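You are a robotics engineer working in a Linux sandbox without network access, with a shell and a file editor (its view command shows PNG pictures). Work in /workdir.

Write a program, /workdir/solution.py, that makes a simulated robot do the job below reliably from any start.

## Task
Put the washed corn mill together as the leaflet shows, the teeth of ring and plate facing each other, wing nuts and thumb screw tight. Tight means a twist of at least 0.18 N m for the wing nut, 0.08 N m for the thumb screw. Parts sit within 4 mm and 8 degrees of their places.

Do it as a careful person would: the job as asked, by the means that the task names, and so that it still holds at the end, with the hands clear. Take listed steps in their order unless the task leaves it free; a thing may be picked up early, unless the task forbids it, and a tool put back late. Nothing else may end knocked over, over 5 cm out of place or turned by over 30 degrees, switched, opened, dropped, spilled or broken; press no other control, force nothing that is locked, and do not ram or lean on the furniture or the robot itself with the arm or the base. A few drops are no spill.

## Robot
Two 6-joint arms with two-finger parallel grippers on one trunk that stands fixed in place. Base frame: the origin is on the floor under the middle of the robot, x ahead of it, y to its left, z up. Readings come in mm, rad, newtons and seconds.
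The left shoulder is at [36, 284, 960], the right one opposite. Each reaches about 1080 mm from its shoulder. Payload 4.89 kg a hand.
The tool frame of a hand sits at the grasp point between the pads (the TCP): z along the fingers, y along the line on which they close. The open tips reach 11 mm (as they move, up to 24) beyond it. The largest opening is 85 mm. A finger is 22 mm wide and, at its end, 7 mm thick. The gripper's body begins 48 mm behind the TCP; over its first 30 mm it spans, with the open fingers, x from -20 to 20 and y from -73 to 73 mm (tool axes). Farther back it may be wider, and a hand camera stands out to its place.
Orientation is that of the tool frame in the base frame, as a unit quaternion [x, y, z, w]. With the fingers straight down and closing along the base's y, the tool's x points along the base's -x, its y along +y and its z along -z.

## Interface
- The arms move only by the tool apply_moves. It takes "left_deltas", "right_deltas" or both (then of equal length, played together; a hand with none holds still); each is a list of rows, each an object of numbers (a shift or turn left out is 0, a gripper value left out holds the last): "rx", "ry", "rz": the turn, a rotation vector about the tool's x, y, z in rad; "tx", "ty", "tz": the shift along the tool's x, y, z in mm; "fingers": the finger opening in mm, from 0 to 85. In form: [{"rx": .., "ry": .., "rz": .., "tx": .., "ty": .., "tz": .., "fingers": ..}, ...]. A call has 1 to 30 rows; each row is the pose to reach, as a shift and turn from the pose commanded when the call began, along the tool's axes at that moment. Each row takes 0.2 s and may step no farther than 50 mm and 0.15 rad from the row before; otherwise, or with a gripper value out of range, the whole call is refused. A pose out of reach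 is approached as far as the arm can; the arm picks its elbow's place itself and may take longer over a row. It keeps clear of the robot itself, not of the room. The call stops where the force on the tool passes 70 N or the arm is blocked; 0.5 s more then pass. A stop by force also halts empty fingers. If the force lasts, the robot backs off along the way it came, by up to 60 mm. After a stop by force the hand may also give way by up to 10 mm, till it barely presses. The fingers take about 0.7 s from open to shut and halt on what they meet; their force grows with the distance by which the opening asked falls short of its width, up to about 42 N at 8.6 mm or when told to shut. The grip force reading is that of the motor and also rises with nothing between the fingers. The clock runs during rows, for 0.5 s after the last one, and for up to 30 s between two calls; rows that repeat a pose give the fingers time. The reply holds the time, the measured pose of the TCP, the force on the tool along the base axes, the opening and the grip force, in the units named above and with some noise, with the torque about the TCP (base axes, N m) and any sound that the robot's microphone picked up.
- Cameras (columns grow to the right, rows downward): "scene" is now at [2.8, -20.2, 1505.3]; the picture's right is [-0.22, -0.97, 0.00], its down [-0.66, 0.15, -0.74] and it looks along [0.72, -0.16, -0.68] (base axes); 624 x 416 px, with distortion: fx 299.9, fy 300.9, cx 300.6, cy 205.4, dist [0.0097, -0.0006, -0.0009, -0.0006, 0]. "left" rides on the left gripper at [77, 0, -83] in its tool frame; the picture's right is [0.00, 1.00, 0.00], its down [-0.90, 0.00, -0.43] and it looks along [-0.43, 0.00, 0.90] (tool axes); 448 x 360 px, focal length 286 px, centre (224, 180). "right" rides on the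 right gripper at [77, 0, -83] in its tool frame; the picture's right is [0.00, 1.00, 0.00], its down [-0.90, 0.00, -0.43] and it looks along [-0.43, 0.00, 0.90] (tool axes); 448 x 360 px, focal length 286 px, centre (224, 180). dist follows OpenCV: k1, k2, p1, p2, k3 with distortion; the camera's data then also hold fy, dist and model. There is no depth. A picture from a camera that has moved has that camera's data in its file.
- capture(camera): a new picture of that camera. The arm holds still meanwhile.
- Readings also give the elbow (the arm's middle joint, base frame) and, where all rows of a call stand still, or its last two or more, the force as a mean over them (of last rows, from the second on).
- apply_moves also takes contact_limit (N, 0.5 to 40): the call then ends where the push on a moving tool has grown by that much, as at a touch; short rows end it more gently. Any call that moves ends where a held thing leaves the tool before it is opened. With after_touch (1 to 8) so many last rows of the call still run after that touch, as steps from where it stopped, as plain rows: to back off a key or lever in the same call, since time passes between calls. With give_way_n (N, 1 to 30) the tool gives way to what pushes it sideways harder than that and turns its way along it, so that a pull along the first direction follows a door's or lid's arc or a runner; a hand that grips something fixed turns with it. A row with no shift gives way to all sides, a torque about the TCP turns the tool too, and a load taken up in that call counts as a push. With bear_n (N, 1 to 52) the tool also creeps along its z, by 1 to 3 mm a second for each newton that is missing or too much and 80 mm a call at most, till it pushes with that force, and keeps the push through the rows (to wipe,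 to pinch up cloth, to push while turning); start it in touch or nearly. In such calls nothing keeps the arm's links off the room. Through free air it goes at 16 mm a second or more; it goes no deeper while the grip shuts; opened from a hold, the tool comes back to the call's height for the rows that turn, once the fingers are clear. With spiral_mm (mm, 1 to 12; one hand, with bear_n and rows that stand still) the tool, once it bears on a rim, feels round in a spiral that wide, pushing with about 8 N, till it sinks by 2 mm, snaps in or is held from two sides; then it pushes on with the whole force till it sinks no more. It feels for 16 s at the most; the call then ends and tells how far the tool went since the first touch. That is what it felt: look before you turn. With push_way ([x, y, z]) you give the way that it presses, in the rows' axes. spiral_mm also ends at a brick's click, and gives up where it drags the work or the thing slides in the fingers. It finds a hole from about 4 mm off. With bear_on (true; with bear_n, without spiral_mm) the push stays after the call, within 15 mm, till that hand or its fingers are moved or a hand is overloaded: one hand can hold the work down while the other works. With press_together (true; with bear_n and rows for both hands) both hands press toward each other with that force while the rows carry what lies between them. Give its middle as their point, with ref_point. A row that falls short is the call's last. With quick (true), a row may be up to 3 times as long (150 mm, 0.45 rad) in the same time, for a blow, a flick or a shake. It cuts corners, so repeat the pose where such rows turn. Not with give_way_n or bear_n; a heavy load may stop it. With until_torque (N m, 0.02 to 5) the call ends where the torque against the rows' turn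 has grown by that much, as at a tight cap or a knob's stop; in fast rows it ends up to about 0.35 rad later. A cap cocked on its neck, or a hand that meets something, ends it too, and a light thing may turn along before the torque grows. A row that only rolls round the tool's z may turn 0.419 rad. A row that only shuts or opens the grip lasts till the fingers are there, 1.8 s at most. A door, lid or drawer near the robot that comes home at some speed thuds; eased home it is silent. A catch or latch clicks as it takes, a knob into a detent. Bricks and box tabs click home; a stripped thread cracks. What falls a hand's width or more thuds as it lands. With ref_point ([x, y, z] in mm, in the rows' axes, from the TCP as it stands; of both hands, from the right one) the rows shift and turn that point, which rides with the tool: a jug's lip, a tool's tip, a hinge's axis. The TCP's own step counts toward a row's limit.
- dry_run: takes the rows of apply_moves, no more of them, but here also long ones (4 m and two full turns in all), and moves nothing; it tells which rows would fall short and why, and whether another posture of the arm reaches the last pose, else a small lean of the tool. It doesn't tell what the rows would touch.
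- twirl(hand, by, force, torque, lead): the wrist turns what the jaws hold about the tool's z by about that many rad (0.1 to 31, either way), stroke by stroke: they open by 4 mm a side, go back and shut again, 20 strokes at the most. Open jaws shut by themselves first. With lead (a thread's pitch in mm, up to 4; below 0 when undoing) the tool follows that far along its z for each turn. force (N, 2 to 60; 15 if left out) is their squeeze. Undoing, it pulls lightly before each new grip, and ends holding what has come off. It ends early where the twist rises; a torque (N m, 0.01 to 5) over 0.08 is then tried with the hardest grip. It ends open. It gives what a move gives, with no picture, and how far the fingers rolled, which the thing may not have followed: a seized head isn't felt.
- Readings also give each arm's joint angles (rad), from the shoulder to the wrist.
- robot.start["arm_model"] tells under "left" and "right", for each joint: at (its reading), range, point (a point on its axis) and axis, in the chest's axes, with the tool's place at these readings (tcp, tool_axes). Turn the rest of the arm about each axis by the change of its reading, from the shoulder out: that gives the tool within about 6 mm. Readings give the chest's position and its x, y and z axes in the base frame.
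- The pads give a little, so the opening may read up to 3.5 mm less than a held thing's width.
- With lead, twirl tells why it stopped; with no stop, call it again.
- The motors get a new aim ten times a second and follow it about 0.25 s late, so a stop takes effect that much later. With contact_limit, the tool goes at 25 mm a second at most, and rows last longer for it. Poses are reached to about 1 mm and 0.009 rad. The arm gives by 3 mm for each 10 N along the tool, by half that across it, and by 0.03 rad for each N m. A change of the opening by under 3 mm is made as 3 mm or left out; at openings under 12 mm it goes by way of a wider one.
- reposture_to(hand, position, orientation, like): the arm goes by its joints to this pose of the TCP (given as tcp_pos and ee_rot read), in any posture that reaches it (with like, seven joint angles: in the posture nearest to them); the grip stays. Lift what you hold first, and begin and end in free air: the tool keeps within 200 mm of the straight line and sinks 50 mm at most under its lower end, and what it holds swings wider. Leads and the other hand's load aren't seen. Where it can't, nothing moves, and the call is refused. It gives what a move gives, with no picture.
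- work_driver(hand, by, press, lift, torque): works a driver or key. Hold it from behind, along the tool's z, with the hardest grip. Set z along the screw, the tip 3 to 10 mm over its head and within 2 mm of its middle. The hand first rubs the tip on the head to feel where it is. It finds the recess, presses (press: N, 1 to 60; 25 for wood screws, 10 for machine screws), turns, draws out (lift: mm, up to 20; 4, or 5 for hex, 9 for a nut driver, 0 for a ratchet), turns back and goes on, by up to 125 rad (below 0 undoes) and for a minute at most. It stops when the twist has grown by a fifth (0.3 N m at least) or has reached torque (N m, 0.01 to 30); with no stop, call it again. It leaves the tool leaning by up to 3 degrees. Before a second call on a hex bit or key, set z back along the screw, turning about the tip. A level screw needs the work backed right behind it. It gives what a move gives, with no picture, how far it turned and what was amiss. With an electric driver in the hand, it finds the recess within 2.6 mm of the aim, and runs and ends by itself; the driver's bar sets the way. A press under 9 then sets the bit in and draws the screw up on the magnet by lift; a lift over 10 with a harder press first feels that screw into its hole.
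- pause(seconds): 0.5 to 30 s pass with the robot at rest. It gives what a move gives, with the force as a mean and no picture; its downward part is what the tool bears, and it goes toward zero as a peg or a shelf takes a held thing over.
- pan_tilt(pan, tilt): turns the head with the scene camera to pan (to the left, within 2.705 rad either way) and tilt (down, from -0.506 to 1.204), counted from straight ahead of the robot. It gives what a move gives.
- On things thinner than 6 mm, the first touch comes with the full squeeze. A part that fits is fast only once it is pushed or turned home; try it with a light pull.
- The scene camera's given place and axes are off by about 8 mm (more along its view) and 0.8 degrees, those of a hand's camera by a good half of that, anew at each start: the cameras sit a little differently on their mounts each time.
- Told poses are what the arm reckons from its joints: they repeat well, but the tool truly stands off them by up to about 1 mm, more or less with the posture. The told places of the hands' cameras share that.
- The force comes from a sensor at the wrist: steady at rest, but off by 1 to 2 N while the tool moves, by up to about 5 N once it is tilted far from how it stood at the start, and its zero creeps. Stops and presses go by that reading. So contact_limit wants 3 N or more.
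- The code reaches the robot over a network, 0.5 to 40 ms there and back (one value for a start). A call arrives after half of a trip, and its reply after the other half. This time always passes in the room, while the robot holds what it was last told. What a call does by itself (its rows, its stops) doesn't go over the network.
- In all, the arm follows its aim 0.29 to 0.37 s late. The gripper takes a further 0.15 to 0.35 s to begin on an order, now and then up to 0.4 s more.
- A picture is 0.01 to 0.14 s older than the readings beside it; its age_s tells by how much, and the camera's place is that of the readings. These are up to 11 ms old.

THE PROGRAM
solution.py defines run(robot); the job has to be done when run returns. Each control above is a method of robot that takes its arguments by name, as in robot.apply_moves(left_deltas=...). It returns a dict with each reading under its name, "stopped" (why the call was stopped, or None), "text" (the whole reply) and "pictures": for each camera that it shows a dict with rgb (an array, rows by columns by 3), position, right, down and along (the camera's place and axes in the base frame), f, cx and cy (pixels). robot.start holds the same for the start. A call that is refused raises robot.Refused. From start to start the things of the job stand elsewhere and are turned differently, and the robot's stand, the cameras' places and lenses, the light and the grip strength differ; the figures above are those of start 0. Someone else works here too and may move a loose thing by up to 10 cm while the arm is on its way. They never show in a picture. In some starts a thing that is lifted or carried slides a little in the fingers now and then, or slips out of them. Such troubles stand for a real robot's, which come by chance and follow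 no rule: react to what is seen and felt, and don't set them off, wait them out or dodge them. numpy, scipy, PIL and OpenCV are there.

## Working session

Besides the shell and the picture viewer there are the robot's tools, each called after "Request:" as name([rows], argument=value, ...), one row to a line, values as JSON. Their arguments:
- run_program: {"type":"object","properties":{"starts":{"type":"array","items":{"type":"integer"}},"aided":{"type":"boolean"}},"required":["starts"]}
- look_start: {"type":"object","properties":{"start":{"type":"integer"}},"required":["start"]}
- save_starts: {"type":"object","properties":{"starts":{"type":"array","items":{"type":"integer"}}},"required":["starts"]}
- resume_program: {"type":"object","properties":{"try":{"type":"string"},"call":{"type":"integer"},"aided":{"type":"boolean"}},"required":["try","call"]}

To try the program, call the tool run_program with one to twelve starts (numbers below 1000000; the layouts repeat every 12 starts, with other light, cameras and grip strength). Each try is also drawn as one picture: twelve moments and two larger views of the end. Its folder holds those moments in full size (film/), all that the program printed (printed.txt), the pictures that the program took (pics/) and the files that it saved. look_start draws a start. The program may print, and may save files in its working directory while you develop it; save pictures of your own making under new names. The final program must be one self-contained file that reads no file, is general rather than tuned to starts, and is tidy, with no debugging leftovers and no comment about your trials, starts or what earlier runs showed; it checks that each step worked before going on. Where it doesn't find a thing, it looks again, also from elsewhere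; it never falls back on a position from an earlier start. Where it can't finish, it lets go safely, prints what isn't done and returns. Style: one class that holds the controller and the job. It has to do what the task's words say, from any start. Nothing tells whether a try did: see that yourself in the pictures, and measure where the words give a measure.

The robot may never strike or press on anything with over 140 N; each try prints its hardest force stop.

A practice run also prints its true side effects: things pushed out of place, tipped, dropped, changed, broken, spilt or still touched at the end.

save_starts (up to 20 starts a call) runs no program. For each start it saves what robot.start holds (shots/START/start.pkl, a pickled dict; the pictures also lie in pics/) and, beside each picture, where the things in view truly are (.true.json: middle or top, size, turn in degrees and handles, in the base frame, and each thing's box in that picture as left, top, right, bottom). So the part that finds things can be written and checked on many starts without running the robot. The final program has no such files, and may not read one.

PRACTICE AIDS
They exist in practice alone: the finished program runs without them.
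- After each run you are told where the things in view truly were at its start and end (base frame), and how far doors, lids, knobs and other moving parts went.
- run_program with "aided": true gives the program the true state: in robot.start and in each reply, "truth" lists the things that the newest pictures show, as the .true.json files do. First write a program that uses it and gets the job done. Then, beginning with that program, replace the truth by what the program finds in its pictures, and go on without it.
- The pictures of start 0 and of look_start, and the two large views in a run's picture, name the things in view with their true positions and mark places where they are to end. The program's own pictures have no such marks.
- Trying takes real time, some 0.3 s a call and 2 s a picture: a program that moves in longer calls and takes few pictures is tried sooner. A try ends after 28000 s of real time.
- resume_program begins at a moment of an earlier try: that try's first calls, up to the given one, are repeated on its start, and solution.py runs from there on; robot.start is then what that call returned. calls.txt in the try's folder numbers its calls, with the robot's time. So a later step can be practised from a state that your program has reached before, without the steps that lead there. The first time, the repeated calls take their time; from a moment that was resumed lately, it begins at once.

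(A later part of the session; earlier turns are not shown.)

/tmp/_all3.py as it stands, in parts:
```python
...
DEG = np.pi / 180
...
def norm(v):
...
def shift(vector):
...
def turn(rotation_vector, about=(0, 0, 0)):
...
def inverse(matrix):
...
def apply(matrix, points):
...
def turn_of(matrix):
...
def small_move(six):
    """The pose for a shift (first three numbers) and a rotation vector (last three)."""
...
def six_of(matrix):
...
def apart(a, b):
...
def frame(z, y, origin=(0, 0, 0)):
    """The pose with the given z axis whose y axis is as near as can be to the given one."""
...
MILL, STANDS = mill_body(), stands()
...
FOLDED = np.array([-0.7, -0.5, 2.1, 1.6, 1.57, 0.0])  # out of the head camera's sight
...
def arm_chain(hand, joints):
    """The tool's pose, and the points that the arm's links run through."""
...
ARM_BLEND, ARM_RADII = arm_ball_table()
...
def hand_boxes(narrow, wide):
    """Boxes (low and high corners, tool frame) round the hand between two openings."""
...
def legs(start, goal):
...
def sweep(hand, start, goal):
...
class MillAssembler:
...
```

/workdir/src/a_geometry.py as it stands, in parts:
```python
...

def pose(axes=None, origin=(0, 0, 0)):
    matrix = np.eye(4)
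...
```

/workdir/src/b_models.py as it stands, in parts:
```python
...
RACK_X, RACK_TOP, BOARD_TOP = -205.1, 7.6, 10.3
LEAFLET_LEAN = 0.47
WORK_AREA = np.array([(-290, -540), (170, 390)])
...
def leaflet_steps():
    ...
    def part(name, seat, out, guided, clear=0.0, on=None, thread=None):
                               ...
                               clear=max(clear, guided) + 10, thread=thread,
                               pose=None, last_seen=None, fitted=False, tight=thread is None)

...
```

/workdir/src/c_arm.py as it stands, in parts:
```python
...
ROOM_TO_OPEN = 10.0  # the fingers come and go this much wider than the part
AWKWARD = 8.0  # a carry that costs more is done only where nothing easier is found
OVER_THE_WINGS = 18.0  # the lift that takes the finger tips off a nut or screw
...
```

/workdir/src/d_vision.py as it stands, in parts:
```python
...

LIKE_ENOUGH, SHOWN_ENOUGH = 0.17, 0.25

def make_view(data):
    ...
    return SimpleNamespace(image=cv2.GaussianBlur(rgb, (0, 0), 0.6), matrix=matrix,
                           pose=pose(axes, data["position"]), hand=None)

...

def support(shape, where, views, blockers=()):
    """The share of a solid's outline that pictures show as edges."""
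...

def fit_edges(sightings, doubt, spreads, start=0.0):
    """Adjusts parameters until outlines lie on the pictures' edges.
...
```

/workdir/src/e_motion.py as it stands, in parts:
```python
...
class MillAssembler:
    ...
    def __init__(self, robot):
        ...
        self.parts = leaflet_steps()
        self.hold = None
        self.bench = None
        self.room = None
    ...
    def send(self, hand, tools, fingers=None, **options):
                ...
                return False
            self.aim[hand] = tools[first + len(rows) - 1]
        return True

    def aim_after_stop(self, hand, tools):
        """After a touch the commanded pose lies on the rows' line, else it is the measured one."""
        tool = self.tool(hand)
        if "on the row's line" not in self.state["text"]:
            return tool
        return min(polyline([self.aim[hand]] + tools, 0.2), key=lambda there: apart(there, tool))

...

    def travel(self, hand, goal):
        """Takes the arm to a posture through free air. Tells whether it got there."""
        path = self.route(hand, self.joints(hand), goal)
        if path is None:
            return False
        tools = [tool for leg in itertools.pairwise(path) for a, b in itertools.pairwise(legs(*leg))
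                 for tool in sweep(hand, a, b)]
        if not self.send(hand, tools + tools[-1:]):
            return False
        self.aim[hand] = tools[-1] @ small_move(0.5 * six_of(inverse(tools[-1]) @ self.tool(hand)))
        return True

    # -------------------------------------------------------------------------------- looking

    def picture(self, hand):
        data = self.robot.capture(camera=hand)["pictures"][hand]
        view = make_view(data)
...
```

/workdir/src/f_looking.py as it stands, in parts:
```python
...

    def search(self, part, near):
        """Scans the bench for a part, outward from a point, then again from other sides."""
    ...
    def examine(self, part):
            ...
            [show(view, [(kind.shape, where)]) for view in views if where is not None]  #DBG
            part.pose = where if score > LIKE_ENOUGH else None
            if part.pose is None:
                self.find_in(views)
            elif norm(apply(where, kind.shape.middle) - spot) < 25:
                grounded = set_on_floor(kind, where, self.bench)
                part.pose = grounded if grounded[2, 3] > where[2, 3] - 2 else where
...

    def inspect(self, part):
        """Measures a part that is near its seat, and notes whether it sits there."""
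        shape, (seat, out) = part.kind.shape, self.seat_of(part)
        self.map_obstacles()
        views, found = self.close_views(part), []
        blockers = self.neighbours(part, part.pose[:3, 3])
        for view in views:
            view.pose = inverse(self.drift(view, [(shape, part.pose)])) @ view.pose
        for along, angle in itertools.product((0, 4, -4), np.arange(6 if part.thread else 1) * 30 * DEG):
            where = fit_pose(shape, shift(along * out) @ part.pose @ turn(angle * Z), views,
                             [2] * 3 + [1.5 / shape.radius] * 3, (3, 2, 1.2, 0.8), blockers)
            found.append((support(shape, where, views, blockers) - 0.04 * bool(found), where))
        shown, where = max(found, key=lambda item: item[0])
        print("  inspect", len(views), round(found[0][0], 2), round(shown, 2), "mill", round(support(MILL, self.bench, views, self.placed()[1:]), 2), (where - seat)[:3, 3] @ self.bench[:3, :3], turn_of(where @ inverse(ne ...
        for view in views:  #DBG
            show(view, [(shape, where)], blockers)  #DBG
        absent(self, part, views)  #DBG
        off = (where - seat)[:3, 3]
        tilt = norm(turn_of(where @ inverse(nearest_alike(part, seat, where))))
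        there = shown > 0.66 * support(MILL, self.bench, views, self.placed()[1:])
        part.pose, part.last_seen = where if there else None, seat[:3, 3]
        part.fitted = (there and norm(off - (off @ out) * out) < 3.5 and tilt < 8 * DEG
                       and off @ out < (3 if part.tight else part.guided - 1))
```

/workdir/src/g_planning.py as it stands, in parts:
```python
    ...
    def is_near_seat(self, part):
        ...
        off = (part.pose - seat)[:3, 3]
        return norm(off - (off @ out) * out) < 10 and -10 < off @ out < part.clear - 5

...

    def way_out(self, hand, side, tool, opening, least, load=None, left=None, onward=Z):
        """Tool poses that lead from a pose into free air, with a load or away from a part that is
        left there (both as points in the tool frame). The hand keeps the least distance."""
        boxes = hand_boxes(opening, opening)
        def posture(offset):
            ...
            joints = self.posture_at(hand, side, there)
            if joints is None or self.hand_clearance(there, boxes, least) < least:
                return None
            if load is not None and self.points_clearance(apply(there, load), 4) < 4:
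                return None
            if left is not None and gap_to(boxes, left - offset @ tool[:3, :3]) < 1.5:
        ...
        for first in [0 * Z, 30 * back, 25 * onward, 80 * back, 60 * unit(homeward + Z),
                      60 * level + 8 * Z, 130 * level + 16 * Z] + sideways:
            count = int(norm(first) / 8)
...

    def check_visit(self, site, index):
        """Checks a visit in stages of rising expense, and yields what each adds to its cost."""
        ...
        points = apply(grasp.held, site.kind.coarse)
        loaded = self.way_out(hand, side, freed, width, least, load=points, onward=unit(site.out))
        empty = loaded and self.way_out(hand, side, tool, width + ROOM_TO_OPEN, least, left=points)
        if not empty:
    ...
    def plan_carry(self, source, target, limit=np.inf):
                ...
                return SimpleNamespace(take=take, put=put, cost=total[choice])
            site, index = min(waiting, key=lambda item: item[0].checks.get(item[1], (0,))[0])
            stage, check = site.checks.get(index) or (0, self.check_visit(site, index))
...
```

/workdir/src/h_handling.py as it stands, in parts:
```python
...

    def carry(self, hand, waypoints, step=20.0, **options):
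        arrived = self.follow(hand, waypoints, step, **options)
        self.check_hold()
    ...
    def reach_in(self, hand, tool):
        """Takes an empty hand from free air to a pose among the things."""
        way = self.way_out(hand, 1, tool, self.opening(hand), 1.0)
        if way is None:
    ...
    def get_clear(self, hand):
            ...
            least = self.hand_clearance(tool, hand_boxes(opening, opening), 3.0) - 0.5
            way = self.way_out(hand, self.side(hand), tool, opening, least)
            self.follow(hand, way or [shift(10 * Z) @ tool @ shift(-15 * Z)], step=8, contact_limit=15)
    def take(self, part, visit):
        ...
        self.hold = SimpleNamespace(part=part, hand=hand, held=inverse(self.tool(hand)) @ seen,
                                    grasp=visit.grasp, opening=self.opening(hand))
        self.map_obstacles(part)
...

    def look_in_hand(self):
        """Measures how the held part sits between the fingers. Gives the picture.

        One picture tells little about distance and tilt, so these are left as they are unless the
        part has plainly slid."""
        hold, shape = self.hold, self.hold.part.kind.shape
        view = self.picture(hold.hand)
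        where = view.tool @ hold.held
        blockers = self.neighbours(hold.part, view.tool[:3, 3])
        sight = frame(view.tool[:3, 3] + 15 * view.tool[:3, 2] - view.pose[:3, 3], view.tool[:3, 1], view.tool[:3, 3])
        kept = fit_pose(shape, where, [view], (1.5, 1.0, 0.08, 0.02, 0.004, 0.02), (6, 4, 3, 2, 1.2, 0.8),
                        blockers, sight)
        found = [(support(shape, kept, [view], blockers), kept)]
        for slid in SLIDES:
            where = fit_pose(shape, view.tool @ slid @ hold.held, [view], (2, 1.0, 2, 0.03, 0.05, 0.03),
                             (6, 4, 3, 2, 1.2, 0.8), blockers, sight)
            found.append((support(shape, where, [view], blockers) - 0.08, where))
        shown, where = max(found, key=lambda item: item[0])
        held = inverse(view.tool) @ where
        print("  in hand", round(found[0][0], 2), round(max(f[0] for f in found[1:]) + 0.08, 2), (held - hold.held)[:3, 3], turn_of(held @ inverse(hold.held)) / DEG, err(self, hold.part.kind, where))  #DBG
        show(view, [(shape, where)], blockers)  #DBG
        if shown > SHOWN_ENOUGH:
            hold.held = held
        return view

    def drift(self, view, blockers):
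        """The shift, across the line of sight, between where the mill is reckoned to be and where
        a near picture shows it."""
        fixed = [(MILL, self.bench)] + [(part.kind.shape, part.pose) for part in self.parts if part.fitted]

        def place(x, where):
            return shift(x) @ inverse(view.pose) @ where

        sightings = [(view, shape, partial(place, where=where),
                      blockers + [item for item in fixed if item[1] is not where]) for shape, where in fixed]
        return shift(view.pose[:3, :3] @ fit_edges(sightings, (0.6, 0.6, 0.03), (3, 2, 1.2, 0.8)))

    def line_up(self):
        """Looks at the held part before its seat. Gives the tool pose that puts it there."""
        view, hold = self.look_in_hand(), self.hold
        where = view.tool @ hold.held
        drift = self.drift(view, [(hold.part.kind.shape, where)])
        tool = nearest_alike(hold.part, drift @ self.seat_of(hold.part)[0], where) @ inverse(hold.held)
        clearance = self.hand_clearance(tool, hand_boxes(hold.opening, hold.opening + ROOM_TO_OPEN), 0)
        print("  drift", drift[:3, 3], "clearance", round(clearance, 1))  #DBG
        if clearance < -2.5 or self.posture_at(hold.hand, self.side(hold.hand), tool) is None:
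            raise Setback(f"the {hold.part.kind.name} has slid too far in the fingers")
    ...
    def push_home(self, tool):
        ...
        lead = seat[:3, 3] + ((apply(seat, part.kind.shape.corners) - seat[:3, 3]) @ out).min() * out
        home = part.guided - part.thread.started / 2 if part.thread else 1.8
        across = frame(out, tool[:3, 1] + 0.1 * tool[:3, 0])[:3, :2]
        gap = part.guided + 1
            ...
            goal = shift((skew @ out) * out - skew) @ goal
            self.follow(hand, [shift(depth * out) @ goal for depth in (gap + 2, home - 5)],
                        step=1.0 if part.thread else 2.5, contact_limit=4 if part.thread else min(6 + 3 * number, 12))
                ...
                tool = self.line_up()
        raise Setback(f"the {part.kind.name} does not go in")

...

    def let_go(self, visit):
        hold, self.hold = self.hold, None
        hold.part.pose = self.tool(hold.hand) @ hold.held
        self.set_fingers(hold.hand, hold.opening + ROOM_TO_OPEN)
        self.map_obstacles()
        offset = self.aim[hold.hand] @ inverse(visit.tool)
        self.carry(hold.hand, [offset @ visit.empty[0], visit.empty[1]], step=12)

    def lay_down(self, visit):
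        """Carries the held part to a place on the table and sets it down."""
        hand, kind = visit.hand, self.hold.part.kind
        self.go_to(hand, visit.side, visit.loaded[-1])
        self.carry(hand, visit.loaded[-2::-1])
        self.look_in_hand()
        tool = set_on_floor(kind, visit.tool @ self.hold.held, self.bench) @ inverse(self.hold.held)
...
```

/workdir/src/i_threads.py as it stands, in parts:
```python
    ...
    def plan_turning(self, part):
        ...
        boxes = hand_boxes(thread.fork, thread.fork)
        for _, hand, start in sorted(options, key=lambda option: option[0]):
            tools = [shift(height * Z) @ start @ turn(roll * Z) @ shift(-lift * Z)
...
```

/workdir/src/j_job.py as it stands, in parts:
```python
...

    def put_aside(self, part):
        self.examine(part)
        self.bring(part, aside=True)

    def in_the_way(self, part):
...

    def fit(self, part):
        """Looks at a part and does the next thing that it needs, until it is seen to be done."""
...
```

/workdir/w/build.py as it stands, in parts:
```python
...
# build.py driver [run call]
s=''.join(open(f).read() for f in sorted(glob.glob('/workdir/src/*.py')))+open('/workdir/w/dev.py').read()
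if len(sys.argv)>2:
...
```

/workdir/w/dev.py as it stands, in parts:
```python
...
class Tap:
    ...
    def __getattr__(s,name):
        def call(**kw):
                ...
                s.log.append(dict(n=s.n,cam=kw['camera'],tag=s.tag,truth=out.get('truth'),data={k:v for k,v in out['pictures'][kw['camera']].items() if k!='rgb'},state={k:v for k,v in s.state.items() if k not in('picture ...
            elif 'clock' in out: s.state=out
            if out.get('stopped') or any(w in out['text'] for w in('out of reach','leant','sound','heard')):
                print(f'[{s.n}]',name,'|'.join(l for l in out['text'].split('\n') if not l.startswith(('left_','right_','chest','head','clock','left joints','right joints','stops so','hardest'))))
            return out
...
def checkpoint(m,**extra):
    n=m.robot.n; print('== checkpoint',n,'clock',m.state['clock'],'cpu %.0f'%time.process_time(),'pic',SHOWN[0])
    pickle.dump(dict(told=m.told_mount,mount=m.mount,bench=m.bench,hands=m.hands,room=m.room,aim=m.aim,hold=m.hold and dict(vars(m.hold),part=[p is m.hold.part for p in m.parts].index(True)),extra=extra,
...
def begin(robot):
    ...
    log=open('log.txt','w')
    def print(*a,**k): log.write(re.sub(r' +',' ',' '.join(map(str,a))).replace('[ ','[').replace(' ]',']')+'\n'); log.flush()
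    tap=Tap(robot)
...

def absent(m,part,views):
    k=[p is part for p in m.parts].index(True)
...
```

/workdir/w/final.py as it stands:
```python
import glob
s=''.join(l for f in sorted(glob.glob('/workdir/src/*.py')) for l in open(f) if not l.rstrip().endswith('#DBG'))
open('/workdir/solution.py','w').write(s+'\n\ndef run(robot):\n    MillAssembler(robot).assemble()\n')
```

```bash
cd /workdir
w/lg.sh 026_36 '# cup' 'END' . 120 | tail -n 14; sed -n '903,909p' runs/026_start36/calls.txt | tr '\n' ';'; echo; grep -B7 -m1 "steps farther" runs/026_start40/log.txt | cut -c1-150 | head -4; grep -A3 '^\[734\]' runs/026_start46/log.txt | cut -c1-150; w/lg.sh 026_46 '# thumb' 'nowhere' 'plan|pushed|Setback|hand|closed|inspect|laid|thud|stopover' 150 | head -n 12; ls runs/026_start36/v*jpg | tail -n 7 | xargs -n1 basename | tr '\n' ' '
```

```text
 in hand 0.47 0.49 [0.1 0.1 0.1] [-0.1 0.0 -0.6] err [-1.1 0.3 1.2]
 drift [-0.29 0.29 -0.2] clearance 0
 pushed [0. 0.] gap 1.8 skew 0.2 [0.65 0.09 0.] [-0.4 -0.1 -1.2]
 in hand 0.45 0.55 [-1.8 0.0 3.9] [0.0 10.6 -0.0] err [-1.1 0.3 -2.2]
 drift [-0.37 0.41 -0.3] clearance -0.8
 pushed [0. 0.] gap 2.2 skew 0.1 [-0.22 0.4 -0.] [-1.1 -1. -1.9]
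 pushed [-1.2 0.] gap 0.2 skew 0.2 [-1.22 0.1 -0.] [-5.1 1.1 5.8]
[906] apply_moves stopped in row 14 (left hand): the force on the tool passed its limit at 92 N (the readings are from a
Setback: the hand was held up.
[908] apply_moves left hand out of reach, approached as far as the arm can: row 24 (row 24: the arm can't take that pose
Setback: the left arm cannot get out of the way.
[909] apply_moves left hand out of reach, approached as far as the arm can: row 7 (row 7: the arm can't take that pose f
 inspect 2 0.61 0.61 mill 0.5 [1.9 0.2 -0.2] [-0.3 -0.2 0.] err [0.8 -0.1 -0.4]
== checkpoint 916 clock 2227.9 cpu 227 pic 149
903 2184.0 s apply_moves;904 2185.6 s apply_moves;905 2187.3 s apply_moves;906 2190.9 s apply_moves;907 2193.1 s apply_moves;908 2199.3 s apply_moves;909 2202.0 s apply_moves;
 pushed [1.2 1.2] gap 24.9 skew 11.9 [0.43 0.43 27.] [-1. -0.3 3.5]
[1534] apply_moves stopped in row 4 (left hand): the force on the tool changed by as much as was asked; the commanded pose now lies on the row's line,
 pushed [-2.4 0.] gap 4.8 skew 14.6 [1.55 1.55 34.67] [0.1 5.4 0.1]
[1537] apply_moves stopped in row 2 (left hand): the force on the tool changed by as much as was asked; the commanded pose now lies on the row's line,
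[734] apply_moves stopped in row 6 (left hand): the force on the tool passed its limit at 91 N (the readings are from after the stop); the commanded p
Setback: the hand was held up.
examined plate 2 0.43 at [29.6 96.9 16.5] up [0.06 -0.29 0.96] err [0.4 -0.6 -0.3]
 plan 2.6 l 5.9 w24 ox-5 d4.5 | lean45 az118 s1 c6.0 | lean59 az89 s1 c4.3
 plan 5.2 NONE
 stopover 8.0 [-140. -140. 7.] [0. 0.97 -0.23] onward r 7.2 w23 ox-9 d4.5 | lean63 az-60 s1 c2.2 | lean39 az-179 s1 c5.0 first r 5.2 w23 ox0 d2.5 | le
 closed 23.6 24.1 24.7 [-1.7 -0.8 3.1]
 in hand 0.64 0.65 [0.4 0.6 0.3] [-0.3 0.0 0.5] err [-0.2 -0. 0.1]
 laid [0.08 -0.22 -0.1] [-1.3 -0.5 3.6]
 plan 4.6 r 6.6 w23 ox-9 d4.5 | lean62 az-60 s1 c2.9 | lean34 az150 s1 c5.1
 closed 23.6 24.1 25.0 [-1. -0.8 5.3]
 in hand 0.57 0.66 [-3.7 0.5 6.4] [0.1 2.0 -0.6] err [6.4 -3. -2.5]
 in hand 0.66 0.66 [-0.0 0.0 -0.0] [0.0 -0. 0.0] err [6.2 -3. -2.8]
 pushed [0. 0.] gap 6.3 skew 0.0 [-0.66 0.47 0.0] [-1.3 0.6 4.3]
[1739] apply_moves heard: thud
 inspect 2 0.25 0.33 mill 0.5 [-1.1 2.6 -1.1] [-5.6 2.6 0.0] err [126. -14.2 171.4]
v143_447_305.jpg v144_448_456.jpg v145_447_516.jpg v146_447_515.jpg v147_447_520.jpg v148_444_310.jpg v149_449_297.jpg 
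```

```bash
cd /workdir && w/lg.sh 026_36 '# cup' 'END' plan 120; grep -A0 '^\[90[89]\]' runs/026_start36/log.txt | cut -c60-420; ls runs/026_start36/ck* | xargs -n1 basename | tr '\n' ' '; python - <<'E'
import sys; sys.path.insert(0,'/workdir/w')
from ed import *
sub('w/dev.py',"""            elif 'clock' in out: s.state=out
""","""            elif 'clock' in out: s.state=out
            with open('calls.pkl','ab') as f: pickle.dump(dict(s.log[-1],name=name) if name=='capture' else dict(n=s.n,name=name,kw={k:np.array([list(r.values())[:6] for r in v],np.float32) if k.endswith('deltas') else v for k,v in kw.items()},state={k:v for k,v in out.items() if k not in('pictures','text','truth')}),f)
""")
E
cat > w/t9.py <<'E'

def run(robot):
    import builtins
    m=begin(robot); h='left'; T=m.tool(h); j=m.joints(h); B=ARM_BLEND@arm_chain(h,j)[1]
    builtins.print(robot.start['text'][:300]); builtins.print(inverse(m.bench)@T,j,m.opening(h),m.force(h),m.torque(h))
    a=m.cloud.query(B)[0]-ARM_RADII; r=m.room_distance(B)-ARM_RADII
    builtins.print(a.argmin(),a.min(),r.argmin(),r.min(),m.hand_clearance(T,hand_boxes(m.opening(h),m.opening(h)),50))
    m.robot.capture(camera='scene'); m.robot.capture(camera=h)
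E
python w/build.py t9 026_start36 $(ls runs/026_start36/ck* | sed 's/.*ck//; s/.pkl//' | sort -n | tail -2 | head -1) && python -c "import solution"
```

```text
 plan 1.0 l 8.6 w60 ox0 d7.0 | lean69 az72 s1 c6.0 | lean70 az179 s-1 c1.6
 as the arm can: row 24 (row 24: the arm can't take that pose from this posture; short by 16.0 mm and 0.07 rad)

 as the arm can: row 7 (row 7: the arm can't take that pose from this posture; short by 10.0 mm and 0.052 rad)
ck132.pkl ck181.pkl ck209.pkl ck251.pkl ck373.pkl ck44.pkl ck442.pkl ck501.pkl ck573.pkl ck623.pkl ck670.pkl ck722.pkl ck74.pkl ck819.pkl ck845.pkl ck875.pkl ck916.pkl 
```

Request:
resume_program(try="026_start36", call=906, aided=true)

```text
start 36: the program ran to its end; ended at 2191 s after 2 calls; force stops 1, the hardest at 92 N; side effects: none; picture: runs/027_start36/film.png
truly, at the start (base frame, mm): feed auger middle [774.0, 169.0, 756.0], turned 88.0 degrees; grinding ring middle [673.0, -9.0, 777.0], turned -90.0 degrees; grinding plate middle [889.0, 70.0, 754.0], turned 106.0 degrees; brass collar middle [649.0, -161.0, 759.0], turned -79.0 degrees; yoke middle [863.0, 186.0, 758.0], turned 142.0 degrees; nylon spacer middle [1014.0, -107.0, 753.0], turned 3.0 degrees; crank middle [925.0, -359.0, 830.0], turned -90.0 degrees; hopper middle [777.0, -514.0, 778.0], turned -175.0 degrees; wooden hopper lid middle [864.0, -239.0, 757.0], turned 17.0 degrees; small enamel cup middle [769.0, -6.0, 757.0], turned -33.0 degrees; wing nut middle [716.0, -281.0, 747.0], turned -5.0 degrees; wing nut middle [872.0, -399.0, 747.0], turned 33.0 degrees; thumb screw middle [937.0, -430.0, 746.0], turned 126.0 degrees
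truly, at the end (base frame, mm): feed auger middle [880.0, -79.0, 889.0], turned -90.0 degrees; grinding ring middle [880.0, -26.0, 889.0], turned -90.0 degrees; grinding plate middle [880.0, -12.0, 888.0], turned -90.0 degrees; brass collar middle [880.0, 5.0, 888.0], turned -90.0 degrees; yoke middle [880.0, 41.0, 884.0], turned -90.0 degrees; nylon spacer middle [880.0, -141.0, 889.0], turned 90.0 degrees; crank middle [880.0, -187.0, 845.0], turned -89.0 degrees; hopper middle [880.0, -75.0, 954.0], turned -12.0 degrees; wooden hopper lid middle [879.0, -75.0, 1002.0], turned 14.0 degrees; small enamel cup middle [881.0, -9.0, 769.0], turned 73.0 degrees; wing nut middle [932.0, 28.0, 886.0], turned 120.0 degrees; wing nut middle [828.0, 28.0, 886.0], turned 50.0 degrees; thumb screw middle [880.0, -158.0, 919.0], turned 93.0 degrees
clock: 2190.9
left_tcp_pos: [798.0, -8.4, 856.1]
left_ee_rot: [0.864, 0.002, 0.504, 0.015]
left_contact_force: [-0.7, -0.9, -4.3]
left_ft_torque: [-0.14, -0.14, 0.1]
left_gripper_width: 66.6
left_gripper_force: 0.1
left_joint angles: [0.476, 0.965, 0.0, 0.974, -0.19, -1.958, 0.265]
left_elbow: [366.
[[  0.49  -0.01   0.87 -81.89]
 [  0.02  -1.    -0.02  21.85]
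 [  0.87   0.03  -0.49 115.14]
 [  0.     0.     0.     1.  ]] [ 0.48  0.96  0.97 -0.19 -1.96  0.27] 66.6 [-0.7 -0.9 -4.3] [-0.14 -0.14  0.1 ]
45 99.45506794485252 45 133.27717375213243 1.2609216721631151
```

```bash
cd /workdir && export OMP_NUM_THREADS=1 && rm -rf /tmp/src_bak3 && cp -r src /tmp/src_bak3 && cat > /tmp/e1.py <<'E'
import sys; sys.path.insert(0,'/workdir/w')
from ed import *
# ---- vision
sub('d_','pose=pose(axes, data["position"]), hand=None)','pose=pose(axes, data["position"]), hand=None, known=None)')
cut('d_','def support(','def fit_edges','''def note_known(view, items):
    """Notes in a view the outlines of solids that are known to be there."""
    marks = [outline(view, shape, inverse(view.pose) @ where, items[:n] + items[n + 1:], most=2000)
             for n, (shape, where) in enumerate(items)]
    pixels = np.vstack([m.pixels for m in marks])
    if len(pixels) >= 6:
        view.known = cKDTree(pixels), np.vstack([m.normals for m in marks])


def telling_lengths(view, marks):
    """The lengths of outline points; zero where a known solid has an edge there anyway."""
    if view.known is None or not len(marks.points):
        return marks.lengths
    tree, normals = view.known
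    distance, index = tree.query(marks.pixels, k=6)
    across = np.einsum("ijk,ik->ij", tree.data[index] - marks.pixels[:, None], marks.normals)
    parallel = np.abs(np.einsum("ijk,ik->ij", normals[index], marks.normals)) > 0.9
    return marks.lengths * ~np.any((distance < 4) & (np.abs(across) < 1.3) & parallel, axis=1)


def tally(shape, where, views, blockers=()):
    """The length of a solid's outline that pictures show as edges, and its whole length."""
    shown = whole = 0.0
    for view in views:
        marks = outline(view, shape, inverse(view.pose) @ where, blockers)
        lengths = telling_lengths(view, marks)
        shown, whole = shown + edge_support(view, marks) @ lengths, whole + lengths.sum()
    return shown, whole


def support(shape, where, views, blockers=(), expected=0.0):
    """The share of a solid's outline, or of an expected length, that pictures show as edges."""
    shown, whole = tally(shape, where, views, blockers)
    return shown / (max(whole, expected) + 10)


''')
# ---- motion
sub('e_','''            self.aim[hand] = tools[first + len(rows) - 1]
        return True
''','''            self.aim[hand] = tools[first + len(rows) - 1]
        if apart(self.aim[hand], self.tool(hand)) > 8:
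            self.aim[hand] = self.tool(hand)
            return False
        return True
''')
sub('e_','''        return min(polyline([self.aim[hand]] + tools, 0.2), key=lambda there: apart(there, tool))''','''        aim = min(polyline([self.aim[hand]] + tools, 0.2), key=lambda there: apart(there, tool))
        return aim if apart(aim, tool) < 8 else tool''')
cut('e_','    def travel',None,'''    def travel(self, hand, goal):
        """Takes the arm to a posture through free air. Tells whether it got there."""
        for _ in range(3):
            path = self.route(hand, self.joints(hand), goal)
            if path is None:
                print("  no route", self.joints(hand), goal, [self.may_travel(hand, j, self.opening(hand), self.load(hand)) for j in (self.joints(hand), goal)])  #DBG
                return False
            tools = [tool for leg in itertools.pairwise(path) for a, b in itertools.pairwise(legs(*leg))
                     for tool in sweep(hand, a, b)]
            if self.send(hand, line(self.aim[hand], tools[0], 48, 0.145) + tools[1:] + tools[-1:]):
                self.aim[hand] = tools[-1] @ small_move(0.5 * six_of(inverse(tools[-1]) @ self.tool(hand)))
                return True
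            if self.state["stopped"]:
                return False
        return False
''')
# ---- planning
sub('g_','''load=None, left=None, onward=Z):
        """Tool poses that lead from a pose into free air, with a load or away from a part that is
        left there (both as points in the tool frame). The hand keeps the least distance."""''','''load=None, left=None, onward=Z, widening=0.0):
        """Tool poses that lead from a pose into free air, with a load or away from a part that is
        left there (both as points in the tool frame). The hand keeps the least distance, and more
        by the widening's share of the way that it has come."""''')
sub('g_','''            if joints is None or self.hand_clearance(there, boxes, least) < least:
                return None
            if load is not None and self.points_clearance(apply(there, load), 4) < 4:
                return None''','''            more = widening * min(norm(offset), 80)
            if joints is None or self.hand_clearance(there, boxes, least + more) < least + more:
                return None
            if load is not None and self.points_clearance(apply(there, load), 4 + more / 2) < 4 + more / 2:
                return None''')
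sub('g_','60 * level + 8 * Z, 130 * level + 16 * Z]','60 * level + 8 * Z, 130 * level + 16 * Z, 170 * level + 20 * Z]')
sub('g_','    def check_visit','''    def roomy_way_out(self, *where, **what):
        """The way out that leaves the most room, or None."""
        best = None
        for widening in (0.0, 0.04, 0.09):
            way = self.way_out(*where, **what, widening=widening)
            if way is None:
                break
            best = way
        return best

    def check_visit''')
sub('g_','loaded = self.way_out(','loaded = self.roomy_way_out(')
sub('g_','loaded and self.way_out(','loaded and self.roomy_way_out(')
sub('g_','''norm(off - (off @ out) * out) < 10 and''','''norm(off - (off @ out) * out) < 17 and''')
# ---- handling
sub('h_','''    def carry(self, hand, waypoints, step=20.0, **options):
        arrived = self.follow(hand, waypoints, step, **options)''','''    def carry(self, hand, waypoints, step=20.0, contact_limit=14):
        """Moves the tool gently among the things, where it is not meant to touch any."""
        arrived = self.follow(hand, waypoints, step, contact_limit=contact_limit)''')
sub('h_','way = self.way_out(hand, 1, tool','way = self.roomy_way_out(hand, 1, tool')
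sub('h_','way = self.way_out(hand, self.side(hand), tool, opening, least)','''way = (self.roomy_way_out(hand, self.side(hand), tool, opening, least, load=load)
                   or self.roomy_way_out(hand, self.side(hand), tool, opening, least))''')
cut('h_','    def look_in_hand','    def drift','''    def look_in_hand(self):
        """Measures how the held part sits between the fingers. Gives the picture and its drift.

        One picture tells little about distance and tilt, so these are left as they are unless the
        part has plainly slid."""
        hold, shape = self.hold, self.hold.part.kind.shape
        view = self.picture(hold.hand)
        where, middle = view.tool @ hold.held, view.tool[:3, 3]
        drift = self.drift(view, [(shape, where)])
        blockers = [(solid_, drift @ there) for solid_, there in self.neighbours(hold.part, middle, 200)]
        note_known(view, blockers)
        expected = tally(shape, where, [view], blockers)[1]
        if expected < 0.35 * tally(shape, where, [view])[1]:
            print("  in hand hidden")  #DBG
            return view, drift
        sight = frame(middle + 15 * view.tool[:3, 2] - view.pose[:3, 3], view.tool[:3, 1], middle)

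        def fitted(start, doubt):
            there = fit_pose(shape, start, [view], doubt, (6, 4, 3, 2, 1.2, 0.8), blockers, sight)
            return support(shape, there, [view], blockers, 0.8 * expected), there

        as_before = support(shape, where, [view], blockers) + 0.03, where
        shown, where = max(as_before, fitted(where, (1.5, 1.0, 0.08, 0.02, 0.004, 0.02)), key=first)
        kept = shown  #DBG
        if shown < STILL_THERE:
            best = max((fitted(view.tool @ slid @ hold.held, (2, 1.0, 2, 0.03, 0.05, 0.03))
                        for slid in SLIDES), key=first)
            if best[0] > 1.6 * shown:
                shown, where = best
        held = inverse(view.tool) @ where
        print("  in hand", round(kept, 2), round(shown, 2), (held - hold.held)[:3, 3], turn_of(held @ inverse(hold.held)) / DEG, err(self, hold.part.kind, where))  #DBG
        show(view, [(shape, where)], blockers)  #DBG
        if shown < SHOWN_ENOUGH:
            hold.slid = np.inf
        else:
            hold.slid += norm((held @ inverse(hold.held))[:3] @ (0, 0, 15, 1) - 15 * Z)
            hold.held = held
        return view, drift

''')
sub('h_','''        view, hold = self.look_in_hand(), self.hold
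        where = view.tool @ hold.held
        drift = self.drift(view, [(hold.part.kind.shape, where)])
''','''        (view, drift), hold = self.look_in_hand(), self.hold
        where = view.tool @ hold.held
''')
sub('h_','''        if clearance < -2.5 or self.posture_at(hold.hand, self.side(hold.hand), tool) is None:''','''        if (hold.slid > (4.5 if hold.part.thread else 25) or clearance < -2.5
                or self.posture_at(hold.hand, self.side(hold.hand), tool) is None):''')
sub('h_','grasp=visit.grasp, opening=self.opening(hand))','grasp=visit.grasp, opening=self.opening(hand), slid=0.0)')
sub('h_','''        home = part.guided - part.thread.started / 2 if part.thread else 1.8
''','''        home = (part.guided - part.thread.started / 2 if part.thread
                else min(0.72 * part.guided, 4.0) if out[2] > 0.9 else 1.8)
''')
sub('h_','(gap + 2, home - 5)]','(gap + 2, home - (5 if part.thread else 9))]')
cut('h_','    def let_go','    def lay_down','''    def let_go(self, visit):
        """Opens the fingers and draws them away from the part."""
        hold, self.hold = self.hold, None
        hand, part, opening = hold.hand, hold.part, hold.opening + ROOM_TO_OPEN
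        part.pose = self.tool(hand) @ hold.held
        self.set_fingers(hand, opening)
        tool = self.aim[hand]
        least = self.hand_clearance(tool, hand_boxes(opening, opening), 3.0) - 0.5
        way = self.roomy_way_out(hand, self.side(hand), tool, opening, least,
                                 left=apply(hold.held, part.kind.coarse))
        self.map_obstacles()
        self.carry(hand, way or [tool @ inverse(visit.tool) @ visit.empty[0], *visit.empty])

''')
sub('a_','def pose(axes','''def first(pair):
    return pair[0]


def pose(axes''')
sub('d_','LIKE_ENOUGH, SHOWN_ENOUGH = 0.17, 0.25','LIKE_ENOUGH, SHOWN_ENOUGH, STILL_THERE = 0.17, 0.25, 0.37')
# ---- inspect
cut('f_','    def inspect',None,'''    def inspect(self, part):
        """Measures a part that is near its seat, and notes whether it sits there."""
        shape, (seat, out) = part.kind.shape, self.seat_of(part)
        self.map_obstacles()
        views, found = self.close_views(part), []
        if not views:
            raise Setback(f"no camera gets a look at the {part.kind.name}")
        blockers = self.neighbours(part, part.pose[:3, 3])
        for view in views:
            view.pose = inverse(self.drift(view, [(shape, part.pose)])) @ view.pose
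        usual = support(MILL, self.bench, views, self.placed()[1:])
        for view in views:
            note_known(view, blockers)
        seated = nearest_alike(part, seat, part.pose)
        starts = [part.pose] + [shift(along * out) @ seated for along in (0, 4, 8)]
        if part.kind.name == "ring":
            starts += [shift(along * out - RING_DROP * Z) @ seated for along in (8, 13, 19, 25)]
        expected = tally(shape, part.pose, views, blockers)[1]
        for start, angle in itertools.product(starts, np.arange(6 if part.thread else 1) * 30 * DEG):
            where = fit_pose(shape, start @ turn(angle * Z), views, [2] * 3 + [1.5 / shape.radius] * 3,
                             (3, 2, 1.2, 0.8), blockers)
            sunk = max(-(where - seat)[:3, 3] @ out - 1.5, 0)
            found.append((support(shape, where, views, blockers, 0.8 * expected)
                          - 0.04 * bool(found) - 0.1 * sunk, where))
        shown, where = max(found, key=first)
        print("  inspect", len(views), round(found[0][0], 2), round(shown, 2), "mill", round(usual, 2), (where - seat)[:3, 3] @ self.bench[:3, :3], turn_of(where @ inverse(nearest_alike(part, seat, where))) / DEG, err(self, part.kind, where))  #DBG
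        for view in views:  #DBG
            show(view, [(shape, where)], blockers)  #DBG
        off = (where - seat)[:3, 3]
        tilt = norm(turn_of(where @ inverse(nearest_alike(part, seat, where))))
        there = shown > 0.66 * usual
        part.pose, part.last_seen = where if there else None, seat[:3, 3]
        part.fitted = (there and norm(off - (off @ out) * out) < 3.5 and tilt < 8 * DEG
                       and off @ out < (3 if part.tight else part.guided - 1))
''')
sub('b_','LEAFLET_LEAN = 0.47','RING_DROP = 12.5  # how much lower the ring hangs on the shaft than on its spigot\nLEAFLET_LEAN = 0.47')
import glob,re
for f in glob.glob('/workdir/src/*.py'):
    s=open(f).read().replace('key=lambda item: item[0]','key=by_score').replace('key=lambda option: option[0]','key=by_score').replace('key=first','key=by_score').replace('def first(pair):\n    return pair[0]','def by_score(item):\n    return item[0]'); open(f,'w').write(s)
E
python /tmp/e1.py && cat > w/i1.py <<'E'
exec(open('/workdir/w/p1.py').read().split("if __name__")[0])
import builtins
OUT=[]
def print(*a): OUT.append(a)
def show(*a,**k): pass
for r in sys.argv[1:]:
    V=load_run(r); d=glob.glob(f'/workdir/runs/{r}*')[0]; done=set(); line_=[]
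    for n in sorted(int(f.split('ck')[-1][:-4]) for f in glob.glob(d+'/ck*.pkl')):
        m=MillAssembler(Fake); m.robot=SimpleNamespace(truth=None); restore(m,open(f'{d}/ck{n}.pkl','rb').read())
        new=[i for i,p in enumerate(m.parts) if p.fitted and (i,p.tight) not in done]
        if not new: continue
        i=new[-1]; done|={(k,m.parts[k].tight) for k in new}; two=[v for v in V if v.n<=n][-2:]
        m.close_views=lambda part:[SimpleNamespace(**vars(v)) for v in two]
        p=m.parts[i]; keep=p.pose; p.fitted=False; m.inspect(p); a=OUT[-1]; s='%s %.2f%s'%(p.kind.name[:4],a[3]/a[5],'' if p.fitted else ' NO%s'%a[6].round())
        p.pose=keep if p.pose is None else p.pose; p.fitted=True
        if i<12 and p.tight and not m.parts[i+1].fitted:
            q=m.parts[i+1]; q.pose=m.seat_of(q)[0]; m.inspect(q); a=OUT[-1]; s+='/%.2f'%(a[3]/a[5])
        line_.append(s)
    builtins.print(r[-2:],', '.join(line_),flush=True)
E
(timeout 560 python w/i1.py 026_start{36,38,39,44} > /tmp/a.txt 2>&1 &  timeout 560 python w/i1.py 026_start{37,47,40} > /tmp/b.txt 2>&1; wait); cat /tmp/a.txt /tmp/b.txt | cut -c1-400; grep -E "found (coll|thumb|wing)" runs/026_start41/log.txt | cut -c1-100;  grep -E "examined coll" runs/026_start41/log.txt | head -1 | cut -c1-60
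```

```text
36 auge 1.05/0.11, ring 0.94/0.35, plat 1.01/0.25, coll 1.19/0.11, yoke 1.14/0.09, wing 1.16, wing 1.07/0.18, wing 1.11, wing 1.11/0.09, spac 1.11/0.16, cran 0.94/0.26, thum 0.90, thum 0.88/0.17, hopp 1.08/0.06, lid 0.91/0.35, cup 1.09
38 auge 0.76/0.09, ring 1.20 NO[ -0.   8. -15.]/0.26
39 auge 1.05/0.19, ring 1.09 NO[ -0.  11. -14.]/0.26
44 auge 0.98/0.10, ring 1.15 NO[ -1.  10. -14.]/0.22, plat 1.04 NO[ 0. 11. -1.]/0.36
37 auge 1.09/0.15, ring 1.02/0.29, plat 1.09/0.24, coll 1.21/0.12, yoke 1.15/0.08, wing 1.16, wing 1.16/0.25, wing 1.25, wing 1.12/0.08, spac 1.37/0.18, cran 1.04/0.35, thum 0.75, thum 0.66 NO[-1.  0. -0.]/0.18, hopp 1.16/0.04, lid 0.87/0.53, cup 1.30
47 auge 0.91/0.20, ring 0.97 NO[  0.   9. -13.]/0.36, coll 1.11/0.10, yoke 1.12/0.15, wing 1.16, wing 1.19/0.21, wing 1.16, wing 1.16/0.00, spac 1.13/0.17, cran 0.94/0.24, thum 0.88, thum 0.93/0.19, hopp 1.11/0.08, lid 0.89/0.50, cup 1.14
40 auge 0.98/0.21, ring 1.10 NO[ -0.  10. -14.]/0.14
found wing nut [0. 0.48 0.22 0.39 0.16 0.04] at [-260.1 -109.2 10.] up [0.03 1. 0.] err [0.3 -0.1 3.
found wing nut [0. 0.22 0.39 0.16 0.04 0.02] at [-251.2 -269. 8.9] up [0.31 0.95 0.] err [-0.5 1. 2.
found thumb screw [0. 0.31 0.3 0.02 0.03 0.04] at [-261.9 56.5 9.4] up [-0.51 0.86 -0.05] err [-60.9
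found collar [0. 0.3 0.03 0.03 0.03 0.] at [-197.2 -67.3 18.3] up [1. -0.02 0.02] err [56.3 -122.5 7
examined collar 2 0.35 at [-198.5 -67.8 15.7] up [1. 0.01 -0
```

```bash
cd /workdir && export OMP_NUM_THREADS=1 && cat > /tmp/e1.py <<'E'
import sys; sys.path.insert(0,'/workdir/w')
from ed import *
sub('f_','shown > 0.66 * usual','shown > 0.6 * usual')
cut('f_','            score, where = max(found, key=by_score)\n            print("found"','    def search','''            for score, where in sorted(found, key=by_score, reverse=True):
                if score > LIKE_ENOUGH and self.better_match(part, score, where, views) is None:
                    part.pose = where
                    for view in views:
                        view.free &= ~cover(view, bodies(kind.shape, where), 2)
                    break
            print("found", kind.name, np.array([f[0] for f in found]), err(self, kind, part.pose))  #DBG

    def lookalikes(self, part):
        """The other small, loose parts with a part's paint."""
        return [rival for rival in self.parts if rival is not part and not rival.fitted
                and rival.kind.paint == part.kind.paint and rival.kind.shape.radius < 40]

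    def better_match(self, part, score, where, views):
        """A part of another kind that is more like the thing that was taken for this one."""
        spot = apply(where, part.kind.shape.middle)
        rivals = {rival.kind.name: rival for rival in self.lookalikes(part) if rival.kind is not part.kind}
        for rival in rivals.values():
            if recognise(rival.kind, spot, views, self.bench, self.placed()[:1])[0] > score:
                print("  rather", rival.kind.name, "than", part.kind.name, round(score, 2))  #DBG
                return rival
        return None

''')
sub('f_','''            part.pose = where if score > LIKE_ENOUGH else None
            if part.pose is None:''','''            part.pose = where if score > LIKE_ENOUGH else None
            if part.pose is not None and self.better_match(part, score, where, views):
                for mistaken in [part] + self.lookalikes(part):
                    mistaken.pose = None
            if part.pose is None:''')
sub('h_','''        raise Setback(f"the {part.kind.name} does not go in")''','''        self.doubted = [earlier for earlier in self.parts if earlier.fitted][-1:]
        raise Setback(f"the {part.kind.name} does not go in")''')
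sub('e_','''        self.hold = None
''','''        self.doubted = []
        self.hold = None
''')
sub('b_','fitted=False, tight=thread is None)','fitted=False, tight=thread is None, steps=0)')
sub('j_','''    def put_aside(self, part):
        self.examine(part)
''','''    def put_aside(self, part):
        if not self.is_near_seat(part):
            self.examine(part)
''')
cut('j_','    def fit(self, part):',None,'''    def advance(self, part):
        """Looks at a part and does the next thing that it needs."""
        if self.is_near_seat(part):
            self.inspect(part)
        if not part.fitted:
            for loose in self.in_the_way(part):
                self.put_aside(loose)
            if not self.is_near_seat(part):
                self.examine(part)
            self.bring(part)
        elif not part.tight:
            self.tighten(part)
            self.doubted.append(part)

    def undone(self):
        return [part for part in self.parts if not (part.fitted and part.tight)]

    def work(self):
        """Goes through the leaflet. A part is left behind only when it is seen to be in place."""
        while self.doubted or self.undone():
            part = (self.doubted or self.undone())[0]
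            part.steps += 1
            step_begins(self, part)  #DBG
            if part.steps > PATIENCE:
                raise Setback(f"the {part.kind.name} could not be fitted")
            try:
                self.recover()
                if self.doubted:
                    self.inspect(self.doubted.pop(0))
                else:
                    self.advance(part)
            except (Setback, self.robot.Refused) as setback:
                print(f"Setback: {setback}.")

    def withdraw(self):
        """Leaves the hands empty and clear of the work."""
        try:
            self.recover()
            for hand in self.hands:
                self.travel(hand, FOLDED)
        except (Setback, self.robot.Refused) as setback:
            print(f"Setback: {setback}.")

    def assemble(self):
        try:
            self.get_bearings()
            self.work()
        except (Setback, self.robot.Refused) as setback:
            print(f"Giving up: {setback}.")
        self.withdraw()
        names = [part.kind.name for part in self.undone()]
        print("Not done: " + ", ".join(names) if names else "The mill is put together.")
''')
sub('c_','AWKWARD = ','PATIENCE = 18  # so many steps are spent on one part at the most\nAWKWARD = ')
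sub('w/dev.py',"'pic',SHOWN[0])","'pic',SHOWN[0],'MB',__import__('resource').getrusage(0).ru_maxrss//1024)")
sub('w/dev.py',"    def print(*a,**k): log","    def print(*a,**k): SETBACKS[0]+=str(a[0]).startswith('Setback'); log")
cut('w/dev.py','def absent(',None,'''SETBACKS=[0]; MOST=[6]
def step_begins(m,part):
    if part.steps==1: print('#####',part.kind.name); SETBACKS[0]=0
    checkpoint(m)
    if SETBACKS[0]>=MOST[0]: raise Setback('dev limit')
''')
open('/workdir/w/t4.py','w').write('''
def run(robot):
    m=begin(robot); MOST[0]=4
    if CK is not None: m.get_bearings=lambda:None
    try: m.assemble()
    except Exception: print(traceback.format_exc())
    dump(m,m.robot)
''')
E
python /tmp/e1.py && python w/build.py t4 && python -c "import solution" && echo ok; cat > w/sum.sh <<'E'
#!/bin/bash
for d in /workdir/runs/$1*; do echo "== ${d##*/} $(grep checkpoint $d/log.txt | tail -1 | cut -c14-)"; awk '/^#####/{p=$2} /checkpoint/{c=$3} /^Setback|^Giving|^Not done|put together|Error|rather|no route|passed its|thud|hidden/{print "  " p "@" c ": " substr($0,1,90)}' $d/log.txt | sed 's/Setback: the //' | head -${2:-10}; done
E
chmod +x w/sum.sh
```

```text
ok
```

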